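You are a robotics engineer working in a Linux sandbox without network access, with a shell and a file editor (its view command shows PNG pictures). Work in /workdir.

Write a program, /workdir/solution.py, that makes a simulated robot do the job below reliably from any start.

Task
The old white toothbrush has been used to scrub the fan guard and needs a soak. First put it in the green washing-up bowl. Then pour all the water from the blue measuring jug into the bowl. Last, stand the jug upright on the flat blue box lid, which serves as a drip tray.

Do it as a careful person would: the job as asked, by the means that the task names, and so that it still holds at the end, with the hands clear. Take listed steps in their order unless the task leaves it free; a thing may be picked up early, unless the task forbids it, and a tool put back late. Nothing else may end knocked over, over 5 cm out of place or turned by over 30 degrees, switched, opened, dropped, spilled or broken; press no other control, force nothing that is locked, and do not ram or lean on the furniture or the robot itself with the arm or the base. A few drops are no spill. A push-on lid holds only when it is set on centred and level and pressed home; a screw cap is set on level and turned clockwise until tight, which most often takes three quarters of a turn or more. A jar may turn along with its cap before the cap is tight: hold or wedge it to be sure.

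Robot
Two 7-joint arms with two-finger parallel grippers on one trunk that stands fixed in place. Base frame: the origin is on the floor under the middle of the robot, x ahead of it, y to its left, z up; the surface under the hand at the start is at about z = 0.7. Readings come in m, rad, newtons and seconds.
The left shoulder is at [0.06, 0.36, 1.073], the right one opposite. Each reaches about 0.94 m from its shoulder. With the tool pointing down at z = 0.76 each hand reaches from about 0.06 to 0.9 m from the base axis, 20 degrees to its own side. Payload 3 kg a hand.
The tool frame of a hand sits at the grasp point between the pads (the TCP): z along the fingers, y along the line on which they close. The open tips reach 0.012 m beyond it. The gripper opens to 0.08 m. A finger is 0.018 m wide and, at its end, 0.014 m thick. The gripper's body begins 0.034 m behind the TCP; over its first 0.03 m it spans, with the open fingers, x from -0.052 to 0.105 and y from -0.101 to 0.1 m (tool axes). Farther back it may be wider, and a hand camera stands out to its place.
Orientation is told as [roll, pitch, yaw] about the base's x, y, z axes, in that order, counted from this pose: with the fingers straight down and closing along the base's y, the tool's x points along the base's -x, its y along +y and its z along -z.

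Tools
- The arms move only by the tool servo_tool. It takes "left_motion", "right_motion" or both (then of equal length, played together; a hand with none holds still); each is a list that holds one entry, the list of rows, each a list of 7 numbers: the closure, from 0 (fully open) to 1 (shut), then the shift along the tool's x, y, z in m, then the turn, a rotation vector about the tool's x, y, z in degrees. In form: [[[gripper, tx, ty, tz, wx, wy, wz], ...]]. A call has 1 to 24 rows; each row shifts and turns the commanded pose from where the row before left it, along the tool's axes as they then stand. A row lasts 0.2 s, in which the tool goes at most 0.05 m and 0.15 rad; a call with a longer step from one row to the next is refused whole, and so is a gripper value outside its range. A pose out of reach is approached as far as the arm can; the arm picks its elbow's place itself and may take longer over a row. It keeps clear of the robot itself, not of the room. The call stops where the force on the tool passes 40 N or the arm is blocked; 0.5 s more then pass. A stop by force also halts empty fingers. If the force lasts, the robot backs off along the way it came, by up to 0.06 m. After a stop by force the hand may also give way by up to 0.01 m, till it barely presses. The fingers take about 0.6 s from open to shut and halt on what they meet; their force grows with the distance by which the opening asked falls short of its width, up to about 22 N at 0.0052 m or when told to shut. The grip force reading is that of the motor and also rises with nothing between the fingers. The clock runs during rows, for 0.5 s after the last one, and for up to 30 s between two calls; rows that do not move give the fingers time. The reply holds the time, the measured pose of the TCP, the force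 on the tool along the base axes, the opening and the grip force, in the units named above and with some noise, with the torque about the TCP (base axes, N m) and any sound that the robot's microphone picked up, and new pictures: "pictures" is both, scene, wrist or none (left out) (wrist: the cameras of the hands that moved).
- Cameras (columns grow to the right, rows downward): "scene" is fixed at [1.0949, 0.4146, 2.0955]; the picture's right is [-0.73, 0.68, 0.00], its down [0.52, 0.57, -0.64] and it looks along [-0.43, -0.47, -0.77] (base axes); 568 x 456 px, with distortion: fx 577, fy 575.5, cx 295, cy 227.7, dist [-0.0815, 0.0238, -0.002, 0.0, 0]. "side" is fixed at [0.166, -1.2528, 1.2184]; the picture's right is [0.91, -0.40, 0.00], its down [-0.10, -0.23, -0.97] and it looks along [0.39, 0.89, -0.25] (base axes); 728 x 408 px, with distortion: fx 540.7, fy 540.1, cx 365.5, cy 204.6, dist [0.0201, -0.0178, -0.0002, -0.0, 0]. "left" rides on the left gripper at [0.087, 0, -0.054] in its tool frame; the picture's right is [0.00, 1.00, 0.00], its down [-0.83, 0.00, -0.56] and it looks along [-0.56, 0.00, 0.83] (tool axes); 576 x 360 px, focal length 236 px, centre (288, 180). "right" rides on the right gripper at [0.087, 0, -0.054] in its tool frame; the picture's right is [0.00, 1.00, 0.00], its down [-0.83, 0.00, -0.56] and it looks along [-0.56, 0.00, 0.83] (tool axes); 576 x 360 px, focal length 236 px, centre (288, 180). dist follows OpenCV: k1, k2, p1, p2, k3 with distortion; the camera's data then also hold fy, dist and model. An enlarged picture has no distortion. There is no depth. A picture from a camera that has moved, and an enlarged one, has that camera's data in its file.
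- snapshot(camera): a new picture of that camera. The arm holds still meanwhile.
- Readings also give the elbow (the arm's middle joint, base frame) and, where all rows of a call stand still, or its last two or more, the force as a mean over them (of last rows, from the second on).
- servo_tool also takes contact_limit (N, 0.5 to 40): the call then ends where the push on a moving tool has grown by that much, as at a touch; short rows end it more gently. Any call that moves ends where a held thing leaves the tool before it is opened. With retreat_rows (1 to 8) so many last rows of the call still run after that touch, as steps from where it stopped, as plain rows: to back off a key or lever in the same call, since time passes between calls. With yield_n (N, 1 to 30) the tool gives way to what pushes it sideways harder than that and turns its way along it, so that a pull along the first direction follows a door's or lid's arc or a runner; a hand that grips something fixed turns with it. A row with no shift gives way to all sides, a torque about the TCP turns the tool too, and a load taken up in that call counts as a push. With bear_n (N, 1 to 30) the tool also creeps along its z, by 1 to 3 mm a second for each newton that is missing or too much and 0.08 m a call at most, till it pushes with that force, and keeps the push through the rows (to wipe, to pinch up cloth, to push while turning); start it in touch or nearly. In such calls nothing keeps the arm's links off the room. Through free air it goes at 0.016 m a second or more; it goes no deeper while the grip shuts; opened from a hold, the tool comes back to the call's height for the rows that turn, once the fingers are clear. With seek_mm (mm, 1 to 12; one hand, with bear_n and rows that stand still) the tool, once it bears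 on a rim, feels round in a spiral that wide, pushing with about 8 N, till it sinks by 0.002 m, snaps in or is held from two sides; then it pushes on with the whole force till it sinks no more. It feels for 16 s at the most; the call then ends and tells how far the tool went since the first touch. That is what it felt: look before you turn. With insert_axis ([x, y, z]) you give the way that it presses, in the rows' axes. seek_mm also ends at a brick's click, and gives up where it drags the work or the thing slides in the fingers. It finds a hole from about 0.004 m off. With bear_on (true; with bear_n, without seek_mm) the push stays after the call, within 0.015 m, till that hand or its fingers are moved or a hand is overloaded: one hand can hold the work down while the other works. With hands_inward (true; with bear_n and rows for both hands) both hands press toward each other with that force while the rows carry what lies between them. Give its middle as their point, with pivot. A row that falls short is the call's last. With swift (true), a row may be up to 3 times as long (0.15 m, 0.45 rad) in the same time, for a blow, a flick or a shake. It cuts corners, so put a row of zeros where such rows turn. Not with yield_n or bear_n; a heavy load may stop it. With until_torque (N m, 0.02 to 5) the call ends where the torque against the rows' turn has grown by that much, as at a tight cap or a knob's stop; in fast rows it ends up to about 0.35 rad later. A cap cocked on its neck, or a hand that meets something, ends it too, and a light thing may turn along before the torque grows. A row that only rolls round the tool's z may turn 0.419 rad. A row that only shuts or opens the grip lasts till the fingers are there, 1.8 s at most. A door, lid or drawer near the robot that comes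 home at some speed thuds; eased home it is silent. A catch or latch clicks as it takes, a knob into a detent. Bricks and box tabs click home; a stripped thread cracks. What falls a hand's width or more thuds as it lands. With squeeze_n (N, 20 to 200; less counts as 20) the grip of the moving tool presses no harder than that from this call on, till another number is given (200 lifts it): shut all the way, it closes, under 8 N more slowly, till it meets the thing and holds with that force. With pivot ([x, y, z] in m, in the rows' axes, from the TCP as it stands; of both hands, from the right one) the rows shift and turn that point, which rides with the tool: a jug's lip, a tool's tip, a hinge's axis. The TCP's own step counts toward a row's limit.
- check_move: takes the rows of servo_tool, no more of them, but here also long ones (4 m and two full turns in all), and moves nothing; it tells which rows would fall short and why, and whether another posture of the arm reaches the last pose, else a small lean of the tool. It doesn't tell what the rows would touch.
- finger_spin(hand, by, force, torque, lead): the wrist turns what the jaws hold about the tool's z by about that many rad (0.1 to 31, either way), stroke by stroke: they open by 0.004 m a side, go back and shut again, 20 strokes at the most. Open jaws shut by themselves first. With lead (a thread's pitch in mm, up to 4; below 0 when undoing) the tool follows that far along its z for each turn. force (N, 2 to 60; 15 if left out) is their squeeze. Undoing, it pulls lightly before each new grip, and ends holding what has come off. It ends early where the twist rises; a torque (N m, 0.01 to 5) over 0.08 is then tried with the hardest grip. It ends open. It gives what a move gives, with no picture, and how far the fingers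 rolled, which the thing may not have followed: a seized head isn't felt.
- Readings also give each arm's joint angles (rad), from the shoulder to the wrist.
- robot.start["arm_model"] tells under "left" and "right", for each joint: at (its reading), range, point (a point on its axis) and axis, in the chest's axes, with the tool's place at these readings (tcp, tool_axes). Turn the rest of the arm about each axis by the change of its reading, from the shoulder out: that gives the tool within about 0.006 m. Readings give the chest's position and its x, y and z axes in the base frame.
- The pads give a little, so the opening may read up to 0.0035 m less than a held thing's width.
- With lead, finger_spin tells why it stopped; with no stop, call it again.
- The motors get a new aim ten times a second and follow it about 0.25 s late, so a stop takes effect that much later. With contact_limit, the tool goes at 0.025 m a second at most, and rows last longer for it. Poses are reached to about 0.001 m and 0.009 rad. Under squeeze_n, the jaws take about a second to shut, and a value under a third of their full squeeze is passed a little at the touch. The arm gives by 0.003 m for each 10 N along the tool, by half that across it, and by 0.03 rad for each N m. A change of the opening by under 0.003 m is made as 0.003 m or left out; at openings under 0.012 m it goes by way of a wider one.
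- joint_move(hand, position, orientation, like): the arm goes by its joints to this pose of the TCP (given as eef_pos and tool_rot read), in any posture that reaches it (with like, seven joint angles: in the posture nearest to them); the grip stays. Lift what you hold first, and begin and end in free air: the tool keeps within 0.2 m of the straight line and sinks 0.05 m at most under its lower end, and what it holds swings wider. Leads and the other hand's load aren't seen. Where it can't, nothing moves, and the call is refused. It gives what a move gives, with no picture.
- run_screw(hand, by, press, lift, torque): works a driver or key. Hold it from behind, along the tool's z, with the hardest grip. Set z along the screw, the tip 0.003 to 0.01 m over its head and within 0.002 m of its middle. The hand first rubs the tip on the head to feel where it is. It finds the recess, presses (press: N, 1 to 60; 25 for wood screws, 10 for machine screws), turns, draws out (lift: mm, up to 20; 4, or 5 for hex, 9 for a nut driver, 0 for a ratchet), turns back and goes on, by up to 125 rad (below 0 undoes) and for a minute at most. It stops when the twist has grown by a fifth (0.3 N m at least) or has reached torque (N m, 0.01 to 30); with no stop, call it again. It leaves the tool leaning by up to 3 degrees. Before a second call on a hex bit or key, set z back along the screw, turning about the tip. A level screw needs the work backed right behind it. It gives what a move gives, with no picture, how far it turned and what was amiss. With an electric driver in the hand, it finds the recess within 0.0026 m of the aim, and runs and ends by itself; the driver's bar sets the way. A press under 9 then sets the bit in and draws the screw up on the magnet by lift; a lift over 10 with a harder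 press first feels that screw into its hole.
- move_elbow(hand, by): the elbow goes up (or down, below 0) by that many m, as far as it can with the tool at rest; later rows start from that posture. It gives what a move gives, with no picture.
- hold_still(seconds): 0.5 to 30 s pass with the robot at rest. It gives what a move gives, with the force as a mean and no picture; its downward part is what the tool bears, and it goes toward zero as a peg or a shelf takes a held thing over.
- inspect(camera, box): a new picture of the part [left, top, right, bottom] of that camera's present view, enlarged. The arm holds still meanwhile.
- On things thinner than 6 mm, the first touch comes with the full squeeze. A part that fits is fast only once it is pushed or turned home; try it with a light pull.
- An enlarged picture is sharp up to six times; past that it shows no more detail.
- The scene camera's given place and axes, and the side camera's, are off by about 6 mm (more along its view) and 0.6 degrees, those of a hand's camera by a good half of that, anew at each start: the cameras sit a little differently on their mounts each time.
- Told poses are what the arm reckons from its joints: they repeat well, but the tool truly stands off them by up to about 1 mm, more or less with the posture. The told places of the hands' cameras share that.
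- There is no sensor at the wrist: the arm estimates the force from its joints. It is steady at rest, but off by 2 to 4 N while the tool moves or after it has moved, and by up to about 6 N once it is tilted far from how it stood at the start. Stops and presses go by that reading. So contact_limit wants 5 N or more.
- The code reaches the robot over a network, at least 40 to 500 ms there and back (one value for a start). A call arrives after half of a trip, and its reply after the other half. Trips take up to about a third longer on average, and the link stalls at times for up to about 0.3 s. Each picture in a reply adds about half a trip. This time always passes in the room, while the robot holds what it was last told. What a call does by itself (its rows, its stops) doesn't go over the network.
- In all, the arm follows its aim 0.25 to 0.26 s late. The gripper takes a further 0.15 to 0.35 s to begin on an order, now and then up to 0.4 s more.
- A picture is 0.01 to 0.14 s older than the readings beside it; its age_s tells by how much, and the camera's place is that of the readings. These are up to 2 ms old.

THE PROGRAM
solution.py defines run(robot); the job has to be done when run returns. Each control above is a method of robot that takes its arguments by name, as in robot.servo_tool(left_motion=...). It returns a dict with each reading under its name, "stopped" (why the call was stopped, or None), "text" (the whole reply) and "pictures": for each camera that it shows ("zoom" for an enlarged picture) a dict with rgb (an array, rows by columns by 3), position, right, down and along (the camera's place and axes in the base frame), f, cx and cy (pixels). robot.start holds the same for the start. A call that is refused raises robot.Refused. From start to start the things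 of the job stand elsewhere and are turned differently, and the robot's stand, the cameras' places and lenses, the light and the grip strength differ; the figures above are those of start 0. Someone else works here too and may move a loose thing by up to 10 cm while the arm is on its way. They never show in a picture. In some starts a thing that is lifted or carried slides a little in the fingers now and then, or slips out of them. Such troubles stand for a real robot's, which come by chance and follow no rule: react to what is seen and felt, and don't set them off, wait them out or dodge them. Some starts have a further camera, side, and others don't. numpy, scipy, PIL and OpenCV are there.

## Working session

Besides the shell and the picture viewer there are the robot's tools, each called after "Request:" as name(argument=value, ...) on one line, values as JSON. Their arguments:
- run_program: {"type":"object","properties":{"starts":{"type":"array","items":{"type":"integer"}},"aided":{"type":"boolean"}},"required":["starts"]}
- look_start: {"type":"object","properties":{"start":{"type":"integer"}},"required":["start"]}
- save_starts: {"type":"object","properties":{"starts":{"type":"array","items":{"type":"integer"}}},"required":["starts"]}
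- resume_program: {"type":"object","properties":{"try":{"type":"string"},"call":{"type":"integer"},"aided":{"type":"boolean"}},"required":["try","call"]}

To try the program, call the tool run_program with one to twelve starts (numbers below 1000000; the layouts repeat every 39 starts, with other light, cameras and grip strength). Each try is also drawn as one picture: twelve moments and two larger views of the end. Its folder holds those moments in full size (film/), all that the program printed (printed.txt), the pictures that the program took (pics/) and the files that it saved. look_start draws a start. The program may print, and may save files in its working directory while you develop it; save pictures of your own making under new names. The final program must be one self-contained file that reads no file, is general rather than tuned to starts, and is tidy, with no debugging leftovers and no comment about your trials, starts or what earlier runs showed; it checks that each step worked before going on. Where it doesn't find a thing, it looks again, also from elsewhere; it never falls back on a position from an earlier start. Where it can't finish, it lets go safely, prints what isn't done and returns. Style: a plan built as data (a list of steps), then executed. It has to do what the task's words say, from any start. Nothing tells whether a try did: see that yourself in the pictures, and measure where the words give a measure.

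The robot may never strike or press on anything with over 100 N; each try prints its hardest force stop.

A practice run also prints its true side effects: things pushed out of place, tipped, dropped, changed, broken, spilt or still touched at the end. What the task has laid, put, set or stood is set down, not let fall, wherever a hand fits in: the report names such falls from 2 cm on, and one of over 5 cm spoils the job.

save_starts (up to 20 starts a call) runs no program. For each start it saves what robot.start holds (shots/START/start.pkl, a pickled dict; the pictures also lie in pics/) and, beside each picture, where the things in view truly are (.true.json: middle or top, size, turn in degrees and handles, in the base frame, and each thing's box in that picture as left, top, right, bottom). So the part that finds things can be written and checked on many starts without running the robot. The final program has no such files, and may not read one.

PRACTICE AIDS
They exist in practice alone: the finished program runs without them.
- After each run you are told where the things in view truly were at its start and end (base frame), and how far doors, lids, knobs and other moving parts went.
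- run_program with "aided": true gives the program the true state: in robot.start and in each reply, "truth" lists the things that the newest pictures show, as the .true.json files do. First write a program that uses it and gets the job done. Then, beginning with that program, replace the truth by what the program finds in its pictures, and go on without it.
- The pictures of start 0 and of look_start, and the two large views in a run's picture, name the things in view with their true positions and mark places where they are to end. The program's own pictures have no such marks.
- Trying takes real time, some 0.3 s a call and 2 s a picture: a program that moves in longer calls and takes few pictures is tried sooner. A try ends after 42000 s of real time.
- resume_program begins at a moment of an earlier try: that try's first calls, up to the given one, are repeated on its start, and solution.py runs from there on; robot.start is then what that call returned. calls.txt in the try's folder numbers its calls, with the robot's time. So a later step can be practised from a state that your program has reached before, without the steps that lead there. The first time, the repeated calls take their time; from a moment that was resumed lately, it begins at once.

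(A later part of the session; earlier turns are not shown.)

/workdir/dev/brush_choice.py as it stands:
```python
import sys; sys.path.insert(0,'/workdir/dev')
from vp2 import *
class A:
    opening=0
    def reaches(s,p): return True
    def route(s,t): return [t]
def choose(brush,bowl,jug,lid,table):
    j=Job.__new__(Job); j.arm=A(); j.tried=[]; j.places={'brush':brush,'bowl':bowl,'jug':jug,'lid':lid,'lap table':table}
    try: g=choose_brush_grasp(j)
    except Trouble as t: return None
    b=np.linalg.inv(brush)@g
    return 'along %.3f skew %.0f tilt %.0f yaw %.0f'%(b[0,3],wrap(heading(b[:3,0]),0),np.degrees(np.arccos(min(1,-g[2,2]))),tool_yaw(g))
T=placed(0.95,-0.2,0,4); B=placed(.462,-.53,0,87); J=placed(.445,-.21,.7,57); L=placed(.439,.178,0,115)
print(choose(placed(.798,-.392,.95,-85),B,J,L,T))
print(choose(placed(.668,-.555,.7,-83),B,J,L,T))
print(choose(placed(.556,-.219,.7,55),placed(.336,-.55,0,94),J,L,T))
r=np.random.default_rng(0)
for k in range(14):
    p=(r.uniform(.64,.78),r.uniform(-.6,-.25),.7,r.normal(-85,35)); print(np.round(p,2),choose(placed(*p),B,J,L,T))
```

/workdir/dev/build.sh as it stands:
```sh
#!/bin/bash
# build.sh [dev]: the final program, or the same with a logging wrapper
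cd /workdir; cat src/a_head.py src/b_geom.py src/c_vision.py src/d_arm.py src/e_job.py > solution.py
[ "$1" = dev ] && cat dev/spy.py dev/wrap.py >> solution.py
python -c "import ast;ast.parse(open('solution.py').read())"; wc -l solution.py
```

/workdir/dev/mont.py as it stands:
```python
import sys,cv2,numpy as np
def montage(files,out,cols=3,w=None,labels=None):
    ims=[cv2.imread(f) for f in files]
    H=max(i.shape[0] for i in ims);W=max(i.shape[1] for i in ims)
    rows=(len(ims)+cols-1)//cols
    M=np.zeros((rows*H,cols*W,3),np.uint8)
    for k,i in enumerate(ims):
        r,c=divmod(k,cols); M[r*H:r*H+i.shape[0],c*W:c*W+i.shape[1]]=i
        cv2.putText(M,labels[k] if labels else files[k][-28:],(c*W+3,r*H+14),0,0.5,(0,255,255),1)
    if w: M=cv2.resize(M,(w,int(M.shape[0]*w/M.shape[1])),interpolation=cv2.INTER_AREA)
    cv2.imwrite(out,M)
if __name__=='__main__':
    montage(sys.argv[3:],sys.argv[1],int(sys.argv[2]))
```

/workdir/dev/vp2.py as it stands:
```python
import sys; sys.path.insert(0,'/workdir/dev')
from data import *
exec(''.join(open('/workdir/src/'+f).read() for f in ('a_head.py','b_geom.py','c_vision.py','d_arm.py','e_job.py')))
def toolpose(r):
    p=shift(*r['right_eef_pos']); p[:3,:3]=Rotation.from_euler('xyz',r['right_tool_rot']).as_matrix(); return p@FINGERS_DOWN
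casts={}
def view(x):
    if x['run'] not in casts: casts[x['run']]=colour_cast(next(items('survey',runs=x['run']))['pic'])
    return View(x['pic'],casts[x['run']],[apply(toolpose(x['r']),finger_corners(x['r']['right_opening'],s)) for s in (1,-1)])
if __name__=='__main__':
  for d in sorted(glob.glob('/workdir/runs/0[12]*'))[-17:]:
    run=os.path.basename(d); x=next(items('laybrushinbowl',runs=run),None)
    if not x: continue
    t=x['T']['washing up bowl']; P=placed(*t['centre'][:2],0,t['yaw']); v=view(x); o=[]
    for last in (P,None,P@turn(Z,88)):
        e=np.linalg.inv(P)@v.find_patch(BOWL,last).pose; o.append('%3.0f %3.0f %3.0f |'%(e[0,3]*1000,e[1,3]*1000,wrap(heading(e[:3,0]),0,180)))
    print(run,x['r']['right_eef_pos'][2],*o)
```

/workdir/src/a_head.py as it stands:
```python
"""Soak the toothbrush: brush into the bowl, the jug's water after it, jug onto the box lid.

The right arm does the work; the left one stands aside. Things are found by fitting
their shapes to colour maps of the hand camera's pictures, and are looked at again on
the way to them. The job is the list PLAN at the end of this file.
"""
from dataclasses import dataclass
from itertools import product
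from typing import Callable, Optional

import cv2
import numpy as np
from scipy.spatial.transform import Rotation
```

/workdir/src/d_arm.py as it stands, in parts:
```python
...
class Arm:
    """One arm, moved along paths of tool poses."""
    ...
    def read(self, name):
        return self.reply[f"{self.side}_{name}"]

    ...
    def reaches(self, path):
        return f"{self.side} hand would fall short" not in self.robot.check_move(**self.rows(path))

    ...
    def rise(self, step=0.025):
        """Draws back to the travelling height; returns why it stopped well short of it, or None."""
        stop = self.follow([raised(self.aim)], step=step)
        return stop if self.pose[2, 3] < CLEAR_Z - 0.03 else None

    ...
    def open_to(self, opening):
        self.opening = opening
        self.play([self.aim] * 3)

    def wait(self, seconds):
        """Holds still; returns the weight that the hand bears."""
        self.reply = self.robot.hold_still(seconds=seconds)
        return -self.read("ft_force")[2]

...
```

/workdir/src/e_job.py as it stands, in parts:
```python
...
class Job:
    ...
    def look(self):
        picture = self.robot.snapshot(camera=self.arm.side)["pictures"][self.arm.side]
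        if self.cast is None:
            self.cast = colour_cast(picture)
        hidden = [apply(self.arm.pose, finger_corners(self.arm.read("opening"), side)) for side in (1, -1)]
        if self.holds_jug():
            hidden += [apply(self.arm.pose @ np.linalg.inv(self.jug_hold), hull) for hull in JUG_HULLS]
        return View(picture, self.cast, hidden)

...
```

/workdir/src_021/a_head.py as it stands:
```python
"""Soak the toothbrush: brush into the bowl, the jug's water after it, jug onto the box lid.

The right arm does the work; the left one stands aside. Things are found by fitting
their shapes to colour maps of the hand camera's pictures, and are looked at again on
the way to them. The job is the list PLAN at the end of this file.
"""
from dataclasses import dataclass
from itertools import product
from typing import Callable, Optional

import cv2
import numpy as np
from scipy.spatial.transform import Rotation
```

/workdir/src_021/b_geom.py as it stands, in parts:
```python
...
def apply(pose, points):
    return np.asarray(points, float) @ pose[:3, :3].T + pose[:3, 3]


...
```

```bash
cd /workdir && sed -i 's/j.tried=\[\]/j.blocked=[]/' dev/brush_choice.py && python dev/brush_choice.py | head -1 && dev/build.sh && md5sum solution.py && cp solution.py dev/final_v1.py
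```

```text
along 0.028 skew 0 tilt 0 yaw 95
828 solution.py
884e948713f1181dba57c5753e4a9c57  solution.py
```

Request:
run_program(starts=[117,121,124,127,131,135,140,143,146,149,151,154])

```text
start 117: the program ran to its end; ended at 185 s after 64 calls; force stops 0; side effects: none; picture: runs/028_start117/film.png
truly, at the start (base frame, m): old toothbrush middle [0.848, -0.441, 0.963], turned -85.0 degrees; washing up bowl middle [0.52, -0.63, 0.775], turned -90.0 degrees; measuring jug middle [0.643, -0.306, 0.772], turned 131.0 degrees; box lid middle [0.477, 0.035, 0.712], turned 92.0 degrees
truly, at the end (base frame, m): old toothbrush middle [0.512, -0.611, 0.719], turned -108.0 degrees; washing up bowl middle [0.52, -0.63, 0.775], turned -90.0 degrees; measuring jug middle [0.463, 0.034, 0.792], turned 157.0 degrees; box lid middle [0.477, 0.035, 0.712], turned 92.0 degrees
truly, parts that move: motor shaft turns from 0 (shut) to 360 (open) degrees: 0 at the start, 0 to 0 on the way, 0 at the end; right leg of the lap table turns from 0 (shut) to 97 (open) degrees: -0 at the start, -0 to -0 on the way, -0 at the end; fifth rim clip of the small front guard turns from 0 (shut) to 70 (open) degrees: 70 at the start, 70 to 70 on the way, 70 at the end
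Done: the toothbrush soaks in the bowl and the jug stands on the lid.

start 121: the program ran to its end; ended at 198 s after 73 calls; force stops 0; side effects: spilled 7 ml or g; picture: runs/028_start121/film.png
truly, at the start (base frame, m): old toothbrush middle [0.748, -0.392, 0.963], turned -85.0 degrees; washing up bowl middle [0.42, -0.58, 0.775], turned -90.0 degrees; measuring jug middle [0.546, -0.24, 0.772], turned -21.0 degrees; box lid middle [0.344, 0.086, 0.712], turned -94.0 degrees
truly, at the end (base frame, m): old toothbrush middle [0.447, -0.542, 0.719], turned -24.0 degrees; washing up bowl middle [0.42, -0.58, 0.775], turned -90.0 degrees; measuring jug middle [0.348, 0.071, 0.792], turned -76.0 degrees; box lid middle [0.344, 0.086, 0.712], turned -94.0 degrees
truly, parts that move: motor shaft turns from 0 (shut) to 360 (open) degrees: 0 at the start, 0 to 0 on the way, 0 at the end; right leg of the lap table turns from 0 (shut) to 97 (open) degrees: -0 at the start, -0 to -0 on the way, -0 at the end; fifth rim clip of the small front guard turns from 0 (shut) to 70 (open) degrees: 70 at the start, 70 to 70 on the way, 70 at the end
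Setback while trying to pick up the jug: stopped in row 15 (right hand): the held thing left the tool; the commanded pose is now the measured one
Done: the toothbrush soaks in the bowl and the jug stands on the lid.

start 124: the program ran to its end; ended at 185 s after 66 calls; force stops 0; side effects: none; picture: runs/028_start124/film.png
truly, at the start (base frame, m): old toothbrush middle [0.848, -0.491, 0.963], turned -85.0 degrees; washing up bowl middle [0.52, -0.68, 0.775], turned -90.0 degrees; measuring jug middle [0.404, -0.395, 0.772], turned -12.0 degrees; box lid middle [0.473, 0.074, 0.712], turned 79.0 degrees
truly, at the end (base frame, m): old toothbrush middle [0.501, -0.648, 0.719], turned -136.0 degrees; washing up bowl middle [0.52, -0.68, 0.775], turned -90.0 degrees; measuring jug middle [0.461, 0.079, 0.792], turned 156.0 degrees; box lid middle [0.473, 0.074, 0.712], turned 79.0 degrees
truly, parts that move: motor shaft turns from 0 (shut) to 360 (open) degrees: 0 at the start, 0 to 0 on the way, 0 at the end; right leg of the lap table turns from 0 (shut) to 97 (open) degrees: -0 at the start, -0 to -0 on the way, -0 at the end; fifth rim clip of the small front guard turns from 0 (shut) to 70 (open) degrees: 70 at the start, 70 to 70 on the way, 70 at the end; fourth rim clip of the small front guard turns from 0 (shut) to 70 (open) degrees: 70 at the start, 70 to 70 on the way, 70 at the end
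Done: the toothbrush soaks in the bowl and the jug stands on the lid.

start 127: the program ran to its end; ended at 171 s after 63 calls; force stops 0; side effects: none; picture: runs/028_start127/film.png
truly, at the start (base frame, m): old toothbrush middle [0.748, -0.441, 0.963], turned -85.0 degrees; washing up bowl middle [0.42, -0.63, 0.775], turned -90.0 degrees; measuring jug middle [0.528, -0.314, 0.772], turned 98.0 degrees; box lid middle [0.437, 0.042, 0.712], turned 103.0 degrees
truly, at the end (base frame, m): old toothbrush middle [0.41, -0.59, 0.719], turned -114.0 degrees; washing up bowl middle [0.42, -0.63, 0.775], turned -90.0 degrees; measuring jug middle [0.421, 0.056, 0.792], turned 164.0 degrees; box lid middle [0.437, 0.042, 0.712], turned 103.0 degrees; fifth rim clip of the small front guard middle [0.705, 0.096, 0.779], turned to 70.0 degrees (shut 0.0, open 70.0)
truly, parts that move: motor shaft turns from 0 (shut) to 360 (open) degrees: 0 at the start, 0 to 0 on the way, 0 at the end; right leg of the lap table turns from 0 (shut) to 97 (open) degrees: -0 at the start, -0 to -0 on the way, -0 at the end; fifth rim clip of the small front guard turns from 0 (shut) to 70 (open) degrees: 70 at the start, 70 to 70 on the way, 70 at the end; fourth rim clip of the small front guard turns from 0 (shut) to 70 (open) degrees: 70 at the start, 70 to 70 on the way, 70 at the end
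Done: the toothbrush soaks in the bowl and the jug stands on the lid.

start 131: the program ran to its end; ended at 191 s after 62 calls; force stops 0; side effects: none; picture: runs/028_start131/film.png
truly, at the start (base frame, m): old toothbrush middle [0.798, -0.491, 0.963], turned -85.0 degrees; washing up bowl middle [0.47, -0.68, 0.775], turned -90.0 degrees; measuring jug middle [0.435, -0.357, 0.772], turned -100.0 degrees; box lid middle [0.471, 0.003, 0.712], turned 94.0 degrees
truly, at the end (base frame, m): old toothbrush middle [0.502, -0.642, 0.719], turned -30.0 degrees; washing up bowl middle [0.47, -0.68, 0.775], turned -90.0 degrees; measuring jug middle [0.482, -0.015, 0.792], turned -83.0 degrees; box lid middle [0.471, 0.003, 0.712], turned 94.0 degrees; fifth rim clip of the small front guard middle [0.755, 0.046, 0.779], turned to 70.0 degrees (shut 0.0, open 70.0)
truly, parts that move: motor shaft turns from 0 (shut) to 360 (open) degrees: 0 at the start, 0 to 0 on the way, 0 at the end; right leg of the lap table turns from 0 (shut) to 97 (open) degrees: -0 at the start, -0 to -0 on the way, -0 at the end; fourth rim clip of the large front guard turns from 0 (shut) to 70 (open) degrees: 70 at the start, 70 to 70 on the way, 70 at the end; fifth rim clip of the small front guard turns from 0 (shut) to 70 (open) degrees: 70 at the start, 70 to 70 on the way, 70 at the end; fourth rim clip of the small front guard turns from 0 (shut) to 70 (open) degrees: 70 at the start, 70 to 70 on the way, 70 at the end
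Done: the toothbrush soaks in the bowl and the jug stands on the lid.

start 135: the program ran to its end; ended at 185 s after 63 calls; force stops 0; side effects: none; picture: runs/028_start135/film.png
truly, at the start (base frame, m): old toothbrush middle [0.798, -0.392, 0.963], turned -85.0 degrees; washing up bowl middle [0.414, -0.53, 0.775], turned 86.0 degrees; measuring jug middle [0.411, -0.217, 0.772], turned 14.0 degrees; box lid middle [0.468, 0.176, 0.712], turned 69.0 degrees
truly, at the end (base frame, m): old toothbrush middle [0.403, -0.487, 0.719], turned -141.0 degrees; washing up bowl middle [0.414, -0.53, 0.775], turned 86.0 degrees; measuring jug middle [0.455, 0.169, 0.792], turned -132.0 degrees; box lid middle [0.468, 0.176, 0.712], turned 69.0 degrees; fifth rim clip of the small front guard middle [0.756, 0.146, 0.779], turned to 70.0 degrees (shut 0.0, open 70.0)
truly, parts that move: motor shaft turns from 0 (shut) to 360 (open) degrees: 0 at the start, 0 to 0 on the way, -0 at the end; right leg of the lap table turns from 0 (shut) to 97 (open) degrees: -0 at the start, -0 to -0 on the way, -0 at the end; fourth rim clip of the large front guard turns from 0 (shut) to 70 (open) degrees: 70 at the start, 70 to 70 on the way, 70 at the end; fifth rim clip of the small front guard turns from 0 (shut) to 70 (open) degrees: 70 at the start, 70 to 70 on the way, 70 at the end; fourth rim clip of the small front guard turns from 0 (shut) to 70 (open) degrees: 70 at the start, 70 to 70 on the way, 70 at the end
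Done: the toothbrush soaks in the bowl and the jug stands on the lid.

start 140: the program ran to its end; ended at 179 s after 64 calls; force stops 0; side effects: none; picture: runs/028_start140/film.png
truly, at the start (base frame, m): old toothbrush middle [0.848, -0.442, 0.963], turned -85.0 degrees; washing up bowl middle [0.52, -0.63, 0.775], turned -90.0 degrees; measuring jug middle [0.58, -0.28, 0.772], turned -100.0 degrees; box lid middle [0.486, 0.09, 0.712], turned -119.0 degrees
truly, at the end (base frame, m): old toothbrush middle [0.525, -0.606, 0.719], turned -83.0 degrees; washing up bowl middle [0.52, -0.63, 0.775], turned -90.0 degrees; measuring jug middle [0.49, 0.071, 0.792], turned -81.0 degrees; box lid middle [0.486, 0.09, 0.712], turned -119.0 degrees; fifth rim clip of the small front guard middle [0.806, 0.096, 0.779], turned to 70.0 degrees (shut 0.0, open 70.0)
truly, parts that move: motor shaft turns from 0 (shut) to 360 (open) degrees: 0 at the start, 0 to 0 on the way, 0 at the end; right leg of the lap table turns from 0 (shut) to 97 (open) degrees: -0 at the start, -0 to -0 on the way, -0 at the end; fifth rim clip of the small front guard turns from 0 (shut) to 70 (open) degrees: 70 at the start, 70 to 70 on the way, 70 at the end; fourth rim clip of the small front guard turns from 0 (shut) to 70 (open) degrees: 70 at the start, 70 to 70 on the way, 70 at the end
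Done: the toothbrush soaks in the bowl and the jug stands on the lid.

start 143: the program ran to its end; ended at 376 s after 114 calls; force stops 0; side effects: toothbrush was dropped, not set down; old toothbrush was let fall 31 cm into its place; picture: runs/028_start143/film.png
truly, at the start (base frame, m): old toothbrush middle [0.848, -0.442, 0.963], turned -85.0 degrees; washing up bowl middle [0.596, -0.595, 0.775], turned -2.0 degrees; measuring jug middle [0.417, -0.243, 0.772], turned -173.0 degrees; box lid middle [0.519, 0.064, 0.712], turned 85.0 degrees
truly, at the end (base frame, m): old toothbrush middle [0.527, -0.626, 0.71], turned 118.0 degrees; washing up bowl middle [0.596, -0.595, 0.775], turned -2.0 degrees; measuring jug middle [0.417, -0.243, 0.772], turned -173.0 degrees; box lid middle [0.519, 0.064, 0.712], turned 85.0 degrees
truly, parts that move: motor shaft turns from 0 (shut) to 360 (open) degrees: 0 at the start, 0 to 0 on the way, 0 at the end; right leg of the lap table turns from 0 (shut) to 97 (open) degrees: -0 at the start, -0 to -0 on the way, -0 at the end; fourth rim clip of the large front guard turns from 0 (shut) to 70 (open) degrees: 70 at the start, 70 to 70 on the way, 70 at the end
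Setback while trying to lay the toothbrush in the bowl: stopped in row 6 (right hand): the held thing left the tool; the commanded pose is now the measured one
Setback while trying to pick up the toothbrush: the hand can't get at the brush
Setback while trying to pick up the toothbrush: the hand can't get at the brush
Setback while trying to pick up the toothbrush: the hand can't get at the brush
Setback while trying to pick up the toothbrush: the hand can't get at the brush
Setback while trying to pick up the toothbrush: the hand can't get at the brush
Not done: pick up the toothbrush; lay the toothbrush in the bowl; pick up the jug; pour the water into the bowl; stand the jug on the lid.

start 146: the program ran to its end; ended at 187 s after 65 calls; force stops 0; side effects: none; picture: runs/028_start146/film.png
truly, at the start (base frame, m): old toothbrush middle [0.748, -0.491, 0.963], turned -85.0 degrees; washing up bowl middle [0.42, -0.68, 0.775], turned -90.0 degrees; measuring jug middle [0.527, -0.379, 0.772], turned -75.0 degrees; box lid middle [0.345, 0.089, 0.712], turned 99.0 degrees
truly, at the end (base frame, m): old toothbrush middle [0.41, -0.652, 0.719], turned -112.0 degrees; washing up bowl middle [0.42, -0.68, 0.775], turned -90.0 degrees; measuring jug middle [0.33, 0.079, 0.792], turned -128.0 degrees; box lid middle [0.345, 0.089, 0.712], turned 99.0 degrees
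truly, parts that move: motor shaft turns from 0 (shut) to 360 (open) degrees: 0 at the start, 0 to 0 on the way, -0 at the end; right leg of the lap table turns from 0 (shut) to 97 (open) degrees: -0 at the start, -0 to -0 on the way, -0 at the end; fifth rim clip of the small front guard turns from 0 (shut) to 70 (open) degrees: 70 at the start, 70 to 70 on the way, 70 at the end; fourth rim clip of the small front guard turns from 0 (shut) to 70 (open) degrees: 70 at the start, 70 to 70 on the way, 70 at the end
Done: the toothbrush soaks in the bowl and the jug stands on the lid.

start 149: the program ran to its end; ended at 193 s after 64 calls; force stops 0; side effects: none; picture: runs/028_start149/film.png
truly, at the start (base frame, m): old toothbrush middle [0.798, -0.441, 0.963], turned -85.0 degrees; washing up bowl middle [0.47, -0.63, 0.775], turned -90.0 degrees; measuring jug middle [0.394, -0.314, 0.772], turned 159.0 degrees; box lid middle [0.423, 0.207, 0.712], turned -8.0 degrees; fifth rim clip of the small front guard middle [0.755, 0.096, 0.779], turned to 70.0 degrees (shut 0.0, open 70.0); green pull ring middle [0.974, -0.124, 0.954], turned -58.0 degrees; large white rear guard middle [1.006, -0.22, 1.048], turned -67.0 degrees; folding lap table middle [0.95, -0.25, 0.932], turned -86.0 degrees
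truly, at the end (base frame, m): old toothbrush middle [0.475, -0.616, 0.719], turned -83.0 degrees; washing up bowl middle [0.47, -0.63, 0.775], turned -90.0 degrees; measuring jug middle [0.417, 0.198, 0.792], turned -140.0 degrees; box lid middle [0.423, 0.207, 0.712], turned -8.0 degrees
truly, parts that move: fifth rim clip of the small front guard turns from 0 (shut) to 70 (open) degrees: 70 at the start, 70 to 70 on the way, 70 at the end; motor shaft turns from 0 (shut) to 360 (open) degrees: 0 at the start, 0 to 0 on the way, 0 at the end; right leg of the lap table turns from 0 (shut) to 97 (open) degrees: -0 at the start, -0 to -0 on the way, -0 at the end; fourth rim clip of the large front guard turns from 0 (shut) to 70 (open) degrees: 70 at the start, 70 to 70 on the way, 70 at the end; fourth rim clip of the small front guard turns from 0 (shut) to 70 (open) degrees: 70 at the start, 70 to 70 on the way, 70 at the end
Done: the toothbrush soaks in the bowl and the jug stands on the lid.

start 151: the program ran to its end; ended at 179 s after 65 calls; force stops 0; side effects: none; picture: runs/028_start151/film.png
truly, at the start (base frame, m): old toothbrush middle [0.748, -0.442, 0.963], turned -85.0 degrees; washing up bowl middle [0.42, -0.63, 0.775], turned -90.0 degrees; measuring jug middle [0.593, -0.318, 0.772], turned -63.0 degrees; box lid middle [0.422, 0.047, 0.712], turned 102.0 degrees
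truly, at the end (base frame, m): old toothbrush middle [0.453, -0.59, 0.719], turned -31.0 degrees; washing up bowl middle [0.42, -0.63, 0.775], turned -90.0 degrees; measuring jug middle [0.428, 0.027, 0.792], turned -78.0 degrees; box lid middle [0.422, 0.047, 0.712], turned 102.0 degrees; fifth rim clip of the small front guard middle [0.706, 0.096, 0.779], turned to 70.0 degrees (shut 0.0, open 70.0)
truly, parts that move: motor shaft turns from 0 (shut) to 360 (open) degrees: 0 at the start, 0 to 0 on the way, -0 at the end; right leg of the lap table turns from 0 (shut) to 97 (open) degrees: -0 at the start, -0 to -0 on the way, -0 at the end; fifth rim clip of the small front guard turns from 0 (shut) to 70 (open) degrees: 70 at the start, 70 to 70 on the way, 70 at the end
Done: the toothbrush soaks in the bowl and the jug stands on the lid.

start 154: the program ran to its end; ended at 280 s after 94 calls; force stops 0; side effects: none; picture: runs/028_start154/film.png
truly, at the start (base frame, m): old toothbrush middle [0.798, -0.442, 0.963], turned -85.0 degrees; washing up bowl middle [0.47, -0.63, 0.775], turned -90.0 degrees; measuring jug middle [0.54, -0.332, 0.772], turned 110.0 degrees; box lid middle [0.437, 0.001, 0.712], turned -165.0 degrees
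truly, at the end (base frame, m): old toothbrush middle [0.916, -0.414, 0.956], turned -99.0 degrees; washing up bowl middle [0.47, -0.63, 0.775], turned -90.0 degrees; measuring jug middle [0.54, -0.332, 0.772], turned 110.0 degrees; box lid middle [0.437, 0.001, 0.712], turned -165.0 degrees
truly, parts that move: motor shaft turns from 0 (shut) to 360 (open) degrees: 0 at the start, 0 to 0 on the way, -0 at the end; right leg of the lap table turns from 0 (shut) to 97 (open) degrees: -0 at the start, -0 to -0 on the way, -0 at the end
Setback while trying to pick up the toothbrush: stopped in row 10 (right hand): the held thing left the tool; the commanded pose is now the measured one
Setback while trying to pick up the toothbrush: the fingers did not close on what they should
Setback while trying to pick up the toothbrush: the brush is not to be seen
Setback while trying to pick up the toothbrush: the brush is not to be seen
Setback while trying to pick up the toothbrush: the brush is not to be seen
Not done: pick up the toothbrush; lay the toothbrush in the bowl; pick up the jug; pour the water into the bowl; stand the jug on the lid.
```

```bash
cd /workdir && for s in 143 154 121; do echo == $s; ls runs/028_start$s/pics | tr '\n' ' ' | cut -c1-900; echo; cat runs/028_start$s/calls.txt | sed 's/servo_tool/sv/; s/snapshot/snap/; s/check_move/chk/; s/ s / /' | head -56 | tr '\n' ';'; echo; done
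```

```text
== 143
000_left.json 000_left.png 000_right.json 000_right.png 000_scene.json 000_scene.png 000_side.json 000_side.png 004_right.json 004_right.png 006_right.json 006_right.png 009_right.json 009_right.png 012_right.json 012_right.png 017_right.json 017_right.png 029_right.json 029_right.png 033_right.json 033_right.png 036_right.json 036_right.png 039_right.json 039_right.png 042_right.json 042_right.png 045_right.json 045_right.png 048_right.json 048_right.png 051_right.json 051_right.png 054_right.json 054_right.png 059_right.json 059_right.png 062_right.json 062_right.png 065_right.json 065_right.png 068_right.json 068_right.png 071_right.json 071_right.png 074_right.json 074_right.png 076_right.json 076_right.png 079_right.json 079_right.png 083_right.json 083_right.png 086_right.json 086_right.png 088_right.json 088_right.png 091_right.json 091_right.png 093_right.json 093_right.png 096_r

1 4.9 sv;2 7.4 sv;3 7.7 snap;4 10.0 sv;5 10.3 snap;6 14.0 sv;7 14.3 snap;8 16.6 sv;9 18.3 sv;10 18.6 snap;11 23.5 chk;12 23.9 chk;13 28.1 sv;14 28.4 snap;15 35.0 sv;16 37.4 sv;17 39.0 sv;18 41.0 sv;19 45.0 sv;20 46.4 hold_still;21 48.4 sv;22 50.0 sv;23 50.3 snap;24 54.0 sv;25 57.5 sv;26 57.9 snap;27 65.9 sv;28 66.2 snap;29 74.7 sv;30 75.0 snap;31 81.5 sv;32 81.8 snap;33 89.3 sv;34 89.7 snap;35 97.9 sv;36 98.2 snap;37 106.3 sv;38 106.6 snap;39 114.7 sv;40 115.0 snap;41 117.2 sv;42 118.8 sv;43 121.8 sv;44 122.1 snap;45 130.3 sv;46 130.7 snap;47 139.1 sv;48 139.4 snap;49 146.5 sv;50 146.8 snap;51 155.2 sv;52 155.5 snap;53 164.1 sv;54 164.4 snap;55 172.3 sv;56 172.6 snap;
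== 154
000_left.json 000_left.png 000_right.json 000_right.png 000_scene.json 000_scene.png 000_side.json 000_side.png 004_right.json 004_right.png 006_right.json 006_right.png 009_right.json 009_right.png 012_right.json 012_right.png 016_right.json 016_right.png 028_right.json 028_right.png 031_right.json 031_right.png 034_right.json 034_right.png 037_right.json 037_right.png 040_right.json 040_right.png 043_right.json 043_right.png 046_right.json 046_right.png 052_right.json 052_right.png 064_right.json 064_right.png 067_right.json 067_right.png 070_right.json 070_right.png 072_right.json 072_right.png 075_right.json 075_right.png 078_right.json 078_right.png 080_right.json 080_right.png 085_right.json 085_right.png 088_right.json 088_right.png 090_right.json 090_right.png 093_right.json 093_right.png 095_right.json 095_right.png 098_right.json 098_right.png 100_right.json 100_right.png 105_r

1 4.6 sv;2 6.3 sv;3 6.4 snap;4 8.4 sv;5 8.5 snap;6 11.8 sv;7 11.9 snap;8 13.8 sv;9 15.1 sv;10 15.2 snap;11 19.4 chk;12 23.4 sv;13 23.4 snap;14 29.5 sv;15 31.6 sv;16 33.0 sv;17 34.5 sv;18 36.8 sv;19 38.4 sv;20 39.7 sv;21 43.7 sv;22 43.7 snap;23 51.2 sv;24 51.2 snap;25 59.0 sv;26 59.1 snap;27 65.6 sv;28 65.7 snap;29 72.9 sv;30 72.9 snap;31 80.8 sv;32 80.8 snap;33 88.4 sv;34 88.4 snap;35 92.7 chk;36 92.8 chk;37 96.3 sv;38 99.9 sv;39 100.0 snap;40 106.2 sv;41 108.4 sv;42 109.7 sv;43 111.3 sv;44 113.0 sv;45 115.0 sv;46 116.4 sv;47 120.1 sv;48 120.2 snap;49 127.9 sv;50 128.0 snap;51 135.9 sv;52 135.9 snap;53 142.6 sv;54 142.6 snap;55 150.4 sv;56 150.4 snap;
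== 121
000_left.json 000_left.png 000_right.json 000_right.png 000_scene.json 000_scene.png 000_side.json 000_side.png 004_right.json 004_right.png 006_right.json 006_right.png 009_right.json 009_right.png 012_right.json 012_right.png 016_right.json 016_right.png 027_right.json 027_right.png 034_right.json 034_right.png 038_right.json 038_right.png 040_right.json 040_right.png 043_right.json 043_right.png 053_right.json 053_right.png 055_right.json 055_right.png 058_right.json 058_right.png 070_right.json 070_right.png 089_right.json 089_right.png 095_right.json 095_right.png 

1 4.6 sv;2 7.1 sv;3 7.2 snap;4 9.3 sv;5 9.4 snap;6 12.9 sv;7 13.0 snap;8 15.1 sv;9 16.5 sv;10 16.6 snap;11 21.0 chk;12 25.0 sv;13 25.1 snap;14 31.7 sv;15 33.8 sv;16 35.2 sv;17 36.9 sv;18 40.7 sv;19 41.8 hold_still;20 45.2 sv;21 45.4 snap;22 59.3 sv;23 61.9 sv;24 63.5 sv;25 66.5 sv;26 66.6 snap;27 69.4 sv;28 73.2 sv;29 73.3 snap;30 76.2 sv;31 76.4 snap;32 82.7 sv;33 82.8 snap;34 88.2 sv;35 89.8 sv;36 93.3 sv;37 95.7 sv;38 97.2 sv;39 99.8 sv;40 99.9 snap;41 102.8 sv;42 103.0 snap;43 109.2 sv;44 109.4 snap;45 114.7 sv;46 116.5 sv;47 121.0 sv;48 125.4 sv;49 126.5 hold_still;50 127.9 sv;51 130.1 sv;52 135.4 sv;53 135.5 snap;54 138.1 sv;55 140.5 sv;56 142.1 hold_still;
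```

View /workdir/runs/028_start143/film.png

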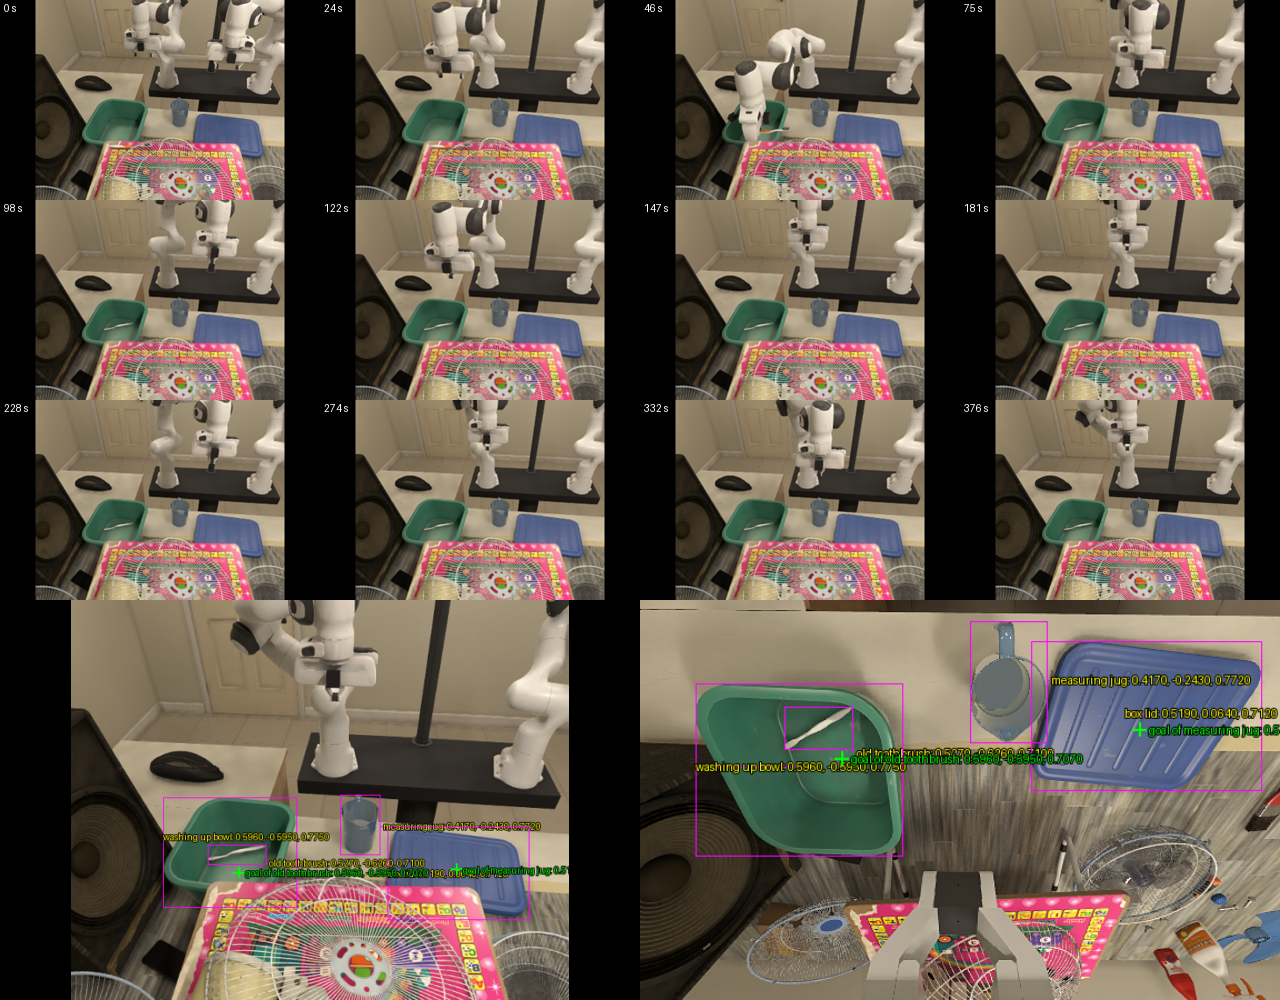

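View /workdir/runs/028_start154/film.png

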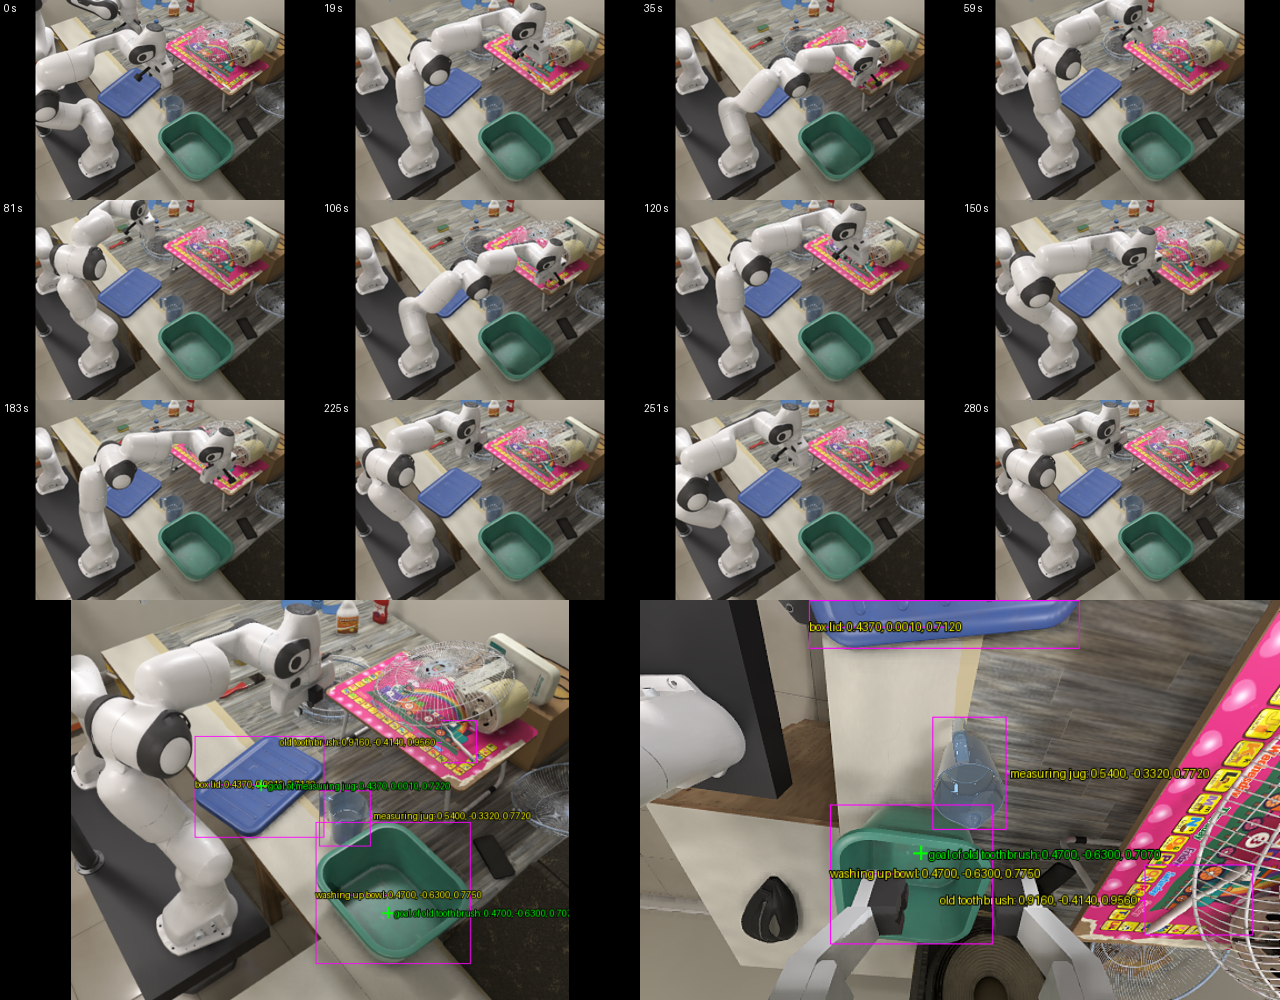

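```bash
cd /workdir && python dev/mont.py dev/m1.png 2 runs/028_start154/pics/{016,028,031,052}_right.png runs/028_start143/pics/{029,036}_right.png && cat runs/028_start154/pics/052_right.json
```

```text
{"position": [0.8122, -0.56, 1.1116], "right": [-0.9921, 0.1073, -0.0644], "down": [0.0519, 0.8212, 0.5684], "along": [0.1138, 0.5606, -0.8202], "f": 236.0, "cx": 288.0, "cy": 180.0, "age_s": 0.106}
```

View /workdir/dev/m1.png

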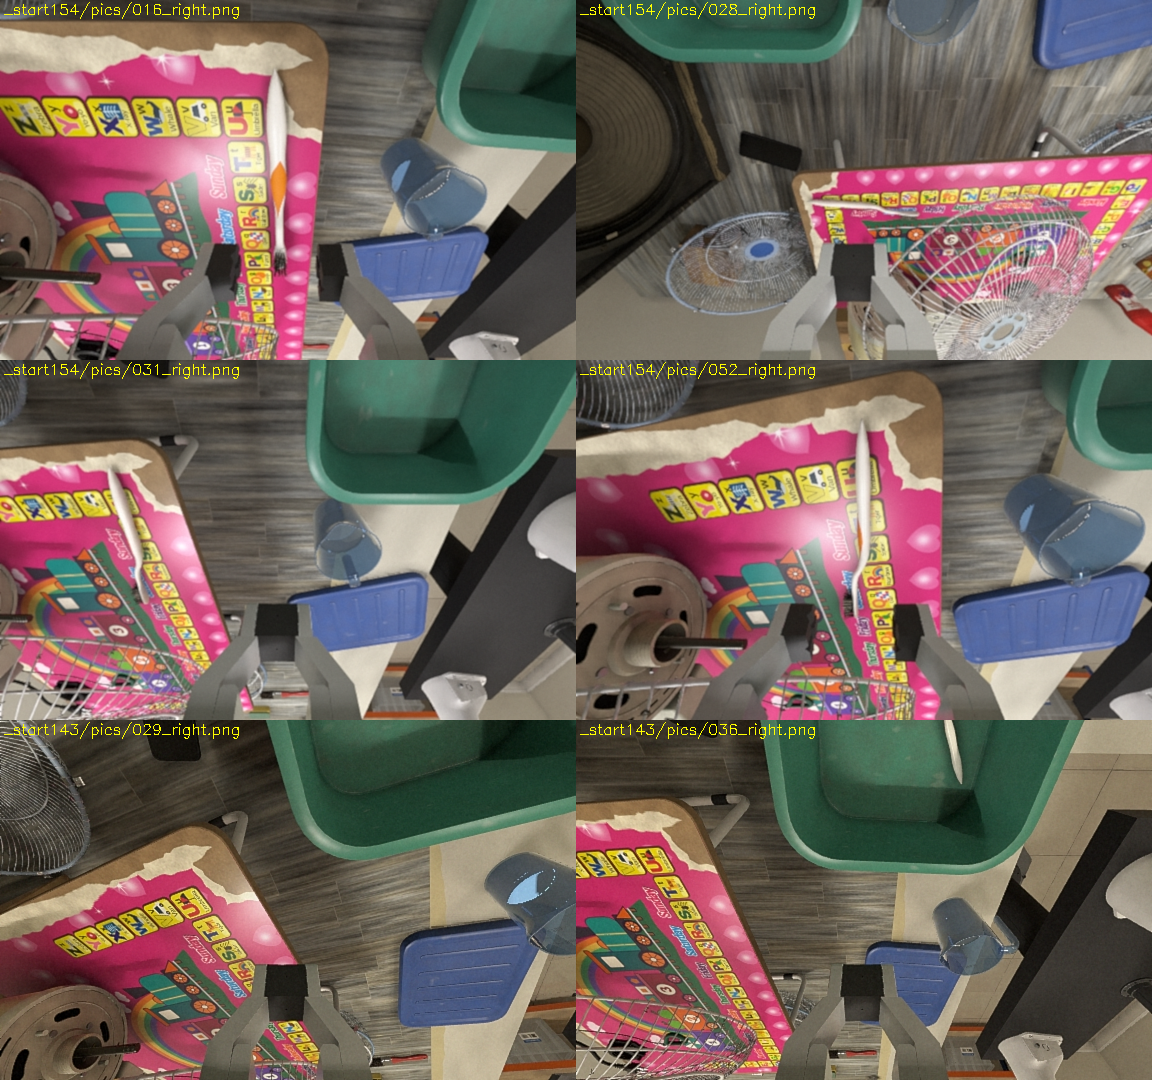

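```bash
cd /workdir && cat src/a_head.py src/b_geom.py src/c_vision.py src/d_arm.py > solution.py && cat >> solution.py <<'E'

def run(robot):
    a=Arm(robot,'right'); a.opening=0.034
    def show(tag):
        r=robot.snapshot(camera='right'); cv2.imwrite(f'd_{tag}.png',r['pictures']['right']['rgb'][:,:,::-1])
        print(tag,[(t['centre'],t['yaw'],t['tilt']) for t in r.get('truth',[]) if t['name']=='old toothbrush'],a.read('eef_pos'),a.read('tool_rot'),a.read('ft_force'),a.read('opening'),a.read('grip_force'),a.reply.get('stopped'))
    show('0')
    a.open_to(0); show('1'); a.wait(1); show('2')
    a.rise(step=0.008); show('3')
E
```

```text
(no output)
```

Request:
resume_program(try="028_start154", call=42, aided=true)

```text
start 154: the program ran to its end; ended at 117 s after 7 calls; force stops 0; side effects: none; picture: runs/029_start154/film.png
truly, at the start (base frame, m): old toothbrush middle [0.798, -0.442, 0.963], turned -85.0 degrees; washing up bowl middle [0.47, -0.63, 0.775], turned -90.0 degrees; measuring jug middle [0.54, -0.332, 0.772], turned 110.0 degrees; box lid middle [0.437, 0.001, 0.712], turned -165.0 degrees
truly, at the end (base frame, m): old toothbrush middle [0.916, -0.414, 0.956], turned -99.0 degrees; washing up bowl middle [0.47, -0.63, 0.775], turned -90.0 degrees; measuring jug middle [0.54, -0.332, 0.772], turned 110.0 degrees; box lid middle [0.437, 0.001, 0.712], turned -165.0 degrees; motor shaft middle [0.952, -0.403, 1.02], turned to -0.0 degrees (shut 0.0, open 360.0); folding lap table middle [0.95, -0.25, 0.932], turned -86.0 degrees; large white rear guard middle [1.006, -0.221, 1.048], turned -67.0 degrees; right leg of the lap table middle [0.968, -0.496, 0.766], turned to -0.0 degrees (shut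 0.0, open 97.0); wall fan middle [1.149, -0.327, 1.02], turned -2.0 degrees; green pull ring middle [0.974, -0.124, 0.954], turned -58.0 degrees; black phone middle [0.862, -0.69, 0.704], turned -110.0 degrees
truly, parts that move: motor shaft turns from 0 (shut) to 360 (open) degrees: 0 at the start, 0 to 0 on the way, -0 at the end; right leg of the lap table turns from 0 (shut) to 97 (open) degrees: -0 at the start, -0 to -0 on the way, -0 at the end
0 [([0.916, -0.414, 0.956], -99.0, 90)] [0.8303, -0.4809, 0.9643] [-0.07, -0.003, 1.497] [-0.8, 1.1, 1.1] 0.0339 0.0 None
1 [([0.916, -0.414, 0.956], -99.0, 90)] [0.8303, -0.4809, 0.9643] [-0.07, -0.003, 1.497] [-0.8, 1.1, 1.0] 0.0 18.4 None
2 [([0.916, -0.414, 0.956], -99.0, 90)] [0.8303, -0.4809, 0.9643] [-0.07, -0.003, 1.497] [-0.9, 1.1, 1.1] 0.0 18.3 None
3 [([0.916, -0.414, 0.956], -99.0, 90)] [0.824, -0.4807, 1.0606] [-0.07, -0.003, 1.497] [0.0, 1.5, 0.9] 0.0 18.7 None
```

```bash
cd /workdir && python - <<'E'
s=open('solution.py').read()
s=s[:s.index("    show('0')")]+"    show('0')\n"
open('solution.py','w').write(s)
E
```

```text
(no output)
```

Request:
resume_program(try="028_start154", call=39, aided=true)

```text
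start 154: the program ran to its end; ended at 100 s after 1 calls; force stops 0; side effects: none; picture: runs/030_start154/film.png
truly, at the start (base frame, m): old toothbrush middle [0.798, -0.442, 0.963], turned -85.0 degrees; washing up bowl middle [0.47, -0.63, 0.775], turned -90.0 degrees; measuring jug middle [0.54, -0.332, 0.772], turned 110.0 degrees; box lid middle [0.437, 0.001, 0.712], turned -165.0 degrees
truly, at the end (base frame, m): old toothbrush middle [0.837, -0.446, 0.956], turned -95.0 degrees; washing up bowl middle [0.47, -0.63, 0.775], turned -90.0 degrees; measuring jug middle [0.54, -0.332, 0.772], turned 110.0 degrees; box lid middle [0.437, 0.001, 0.712], turned -165.0 degrees; motor shaft middle [0.952, -0.403, 1.02], turned to -0.0 degrees (shut 0.0, open 360.0); folding lap table middle [0.95, -0.25, 0.932], turned -86.0 degrees; large white rear guard middle [1.006, -0.221, 1.048], turned -67.0 degrees; right leg of the lap table middle [0.968, -0.496, 0.766], turned to -0.0 degrees (shut 0.0, open 97.0); wall fan middle [1.149, -0.327, 1.02], turned -2.0 degrees; green pull ring middle [0.974, -0.124, 0.954], turned -58.0 degrees; black phone middle [0.862, -0.69, 0.704], turned -110.0 degrees
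truly, parts that move: motor shaft turns from 0 (shut) to 360 (open) degrees: 0 at the start, 0 to 0 on the way, -0 at the end; right leg of the lap table turns from 0 (shut) to 97 (open) degrees: -0 at the start, -0 to -0 on the way, -0 at the end
0 [([0.837, -0.446, 0.956], -95.0, 90)] [0.8242, -0.4733, 1.0593] [-0.063, -0.009, 1.464] [-2.4, 0.6, -0.7] 0.0339 0.1 None
```

Request:
resume_program(try="028_start154", call=40, aided=true)

```text
start 154: the program ran to its end; ended at 106 s after 1 calls; force stops 0; side effects: none; picture: runs/031_start154/film.png
truly, at the start (base frame, m): old toothbrush middle [0.798, -0.442, 0.963], turned -85.0 degrees; washing up bowl middle [0.47, -0.63, 0.775], turned -90.0 degrees; measuring jug middle [0.54, -0.332, 0.772], turned 110.0 degrees; box lid middle [0.437, 0.001, 0.712], turned -165.0 degrees
truly, at the end (base frame, m): old toothbrush middle [0.916, -0.414, 0.956], turned -99.0 degrees; washing up bowl middle [0.47, -0.63, 0.775], turned -90.0 degrees; measuring jug middle [0.54, -0.332, 0.772], turned 110.0 degrees; box lid middle [0.437, 0.001, 0.712], turned -165.0 degrees; motor shaft middle [0.952, -0.403, 1.02], turned to -0.0 degrees (shut 0.0, open 360.0); right leg of the lap table middle [0.968, -0.496, 0.766], turned to -0.0 degrees (shut 0.0, open 97.0); folding lap table middle [0.95, -0.25, 0.932], turned -86.0 degrees; large white rear guard middle [1.006, -0.221, 1.048], turned -67.0 degrees; black phone middle [0.862, -0.69, 0.704], turned -110.0 degrees; wall fan middle [1.149, -0.327, 1.02], turned -2.0 degrees; green pull ring middle [0.974, -0.124, 0.954], turned -58.0 degrees
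truly, parts that move: motor shaft turns from 0 (shut) to 360 (open) degrees: -0 at the start, -0 to -0 on the way, -0 at the end; right leg of the lap table turns from 0 (shut) to 97 (open) degrees: -0 at the start, -0 to -0 on the way, -0 at the end
0 [([0.916, -0.414, 0.956], -99.0, 90)] [0.8293, -0.4807, 0.977] [-0.07, -0.003, 1.497] [-1.2, 1.2, 0.6] 0.0339 0.0 None
```

```bash
cd /workdir && cat src/a_head.py src/b_geom.py src/c_vision.py src/d_arm.py > solution.py && cat >> solution.py <<'E'

def run(robot):
    a=Arm(robot,'right'); a.opening=0
    r=robot.snapshot(camera='right'); cv2.imwrite('d_0.png',r['pictures']['right']['rgb'][:,:,::-1])
    for t in r.get('truth',[]):
        if t['name'] in('old toothbrush','measuring jug'): print(t['name'],t['centre'],t['yaw'],t['tilt'],'in tool',np.round(apply(np.linalg.inv(a.pose),t['centre']),4))
    print(a.read('eef_pos'),a.read('tool_rot'),a.read('ft_force'),a.read('opening'),a.read('grip_force'))
E
```

```text
(no output)
```

Request:
resume_program(try="028_start143", call=20, aided=true)

```text
start 143: the program ran to its end; ended at 47 s after 1 calls; force stops 0; side effects: toothbrush is still touched; picture: runs/032_start143/film.png
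truly, at the start (base frame, m): old toothbrush middle [0.848, -0.442, 0.963], turned -85.0 degrees; washing up bowl middle [0.596, -0.595, 0.775], turned -2.0 degrees; measuring jug middle [0.417, -0.243, 0.772], turned -173.0 degrees; box lid middle [0.519, 0.064, 0.712], turned 85.0 degrees
truly, at the end (base frame, m): old toothbrush middle [0.844, -0.441, 1.058], turned -84.0 degrees; washing up bowl middle [0.596, -0.595, 0.775], turned -2.0 degrees; measuring jug middle [0.417, -0.243, 0.772], turned -173.0 degrees; box lid middle [0.519, 0.064, 0.712], turned 85.0 degrees; motor shaft middle [1.002, -0.403, 1.02], turned to 0.0 degrees (shut 0.0, open 360.0); folding lap table middle [1.0, -0.25, 0.932], turned -86.0 degrees; large white rear guard middle [1.056, -0.221, 1.048], turned -67.0 degrees; right leg of the lap table middle [1.018, -0.496, 0.766], turned to -0.0 degrees (shut 0.0, open 97.0); fourth rim clip of the large front guard middle [1.042, -0.635, 0.788], turned to 70.0 degrees (shut 0.0, open 70.0); wall fan middle [1.199, -0.327, 1.02], turned -2.0 degrees; green pull ring middle [1.024, -0.124, 0.954], turned -58.0 degrees; black phone middle [0.912, -0.69, 0.704], turned -110.0 degrees
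truly, parts that move: motor shaft turns from 0 (shut) to 360 (open) degrees: 0 at the start, 0 to 0 on the way, 0 at the end; right leg of the lap table turns from 0 (shut) to 97 (open) degrees: -0 at the start, -0 to -0 on the way, -0 at the end; fourth rim clip of the large front guard turns from 0 (shut) to 70 (open) degrees: 70 at the start, 70 to 70 on the way, 70 at the end
old toothbrush [0.844, -0.441, 1.058] -84.0 2 in tool [-0.0325 -0.      0.002 ]
measuring jug [0.417, -0.243, 0.772] -173.0 0 in tool [-0.2713  0.4254  0.2577]
[0.8469, -0.4734, 1.0602] [-0.07, 0.005, 1.665] [0.0, 0.4, -1.1] 0.0117 32.3
```

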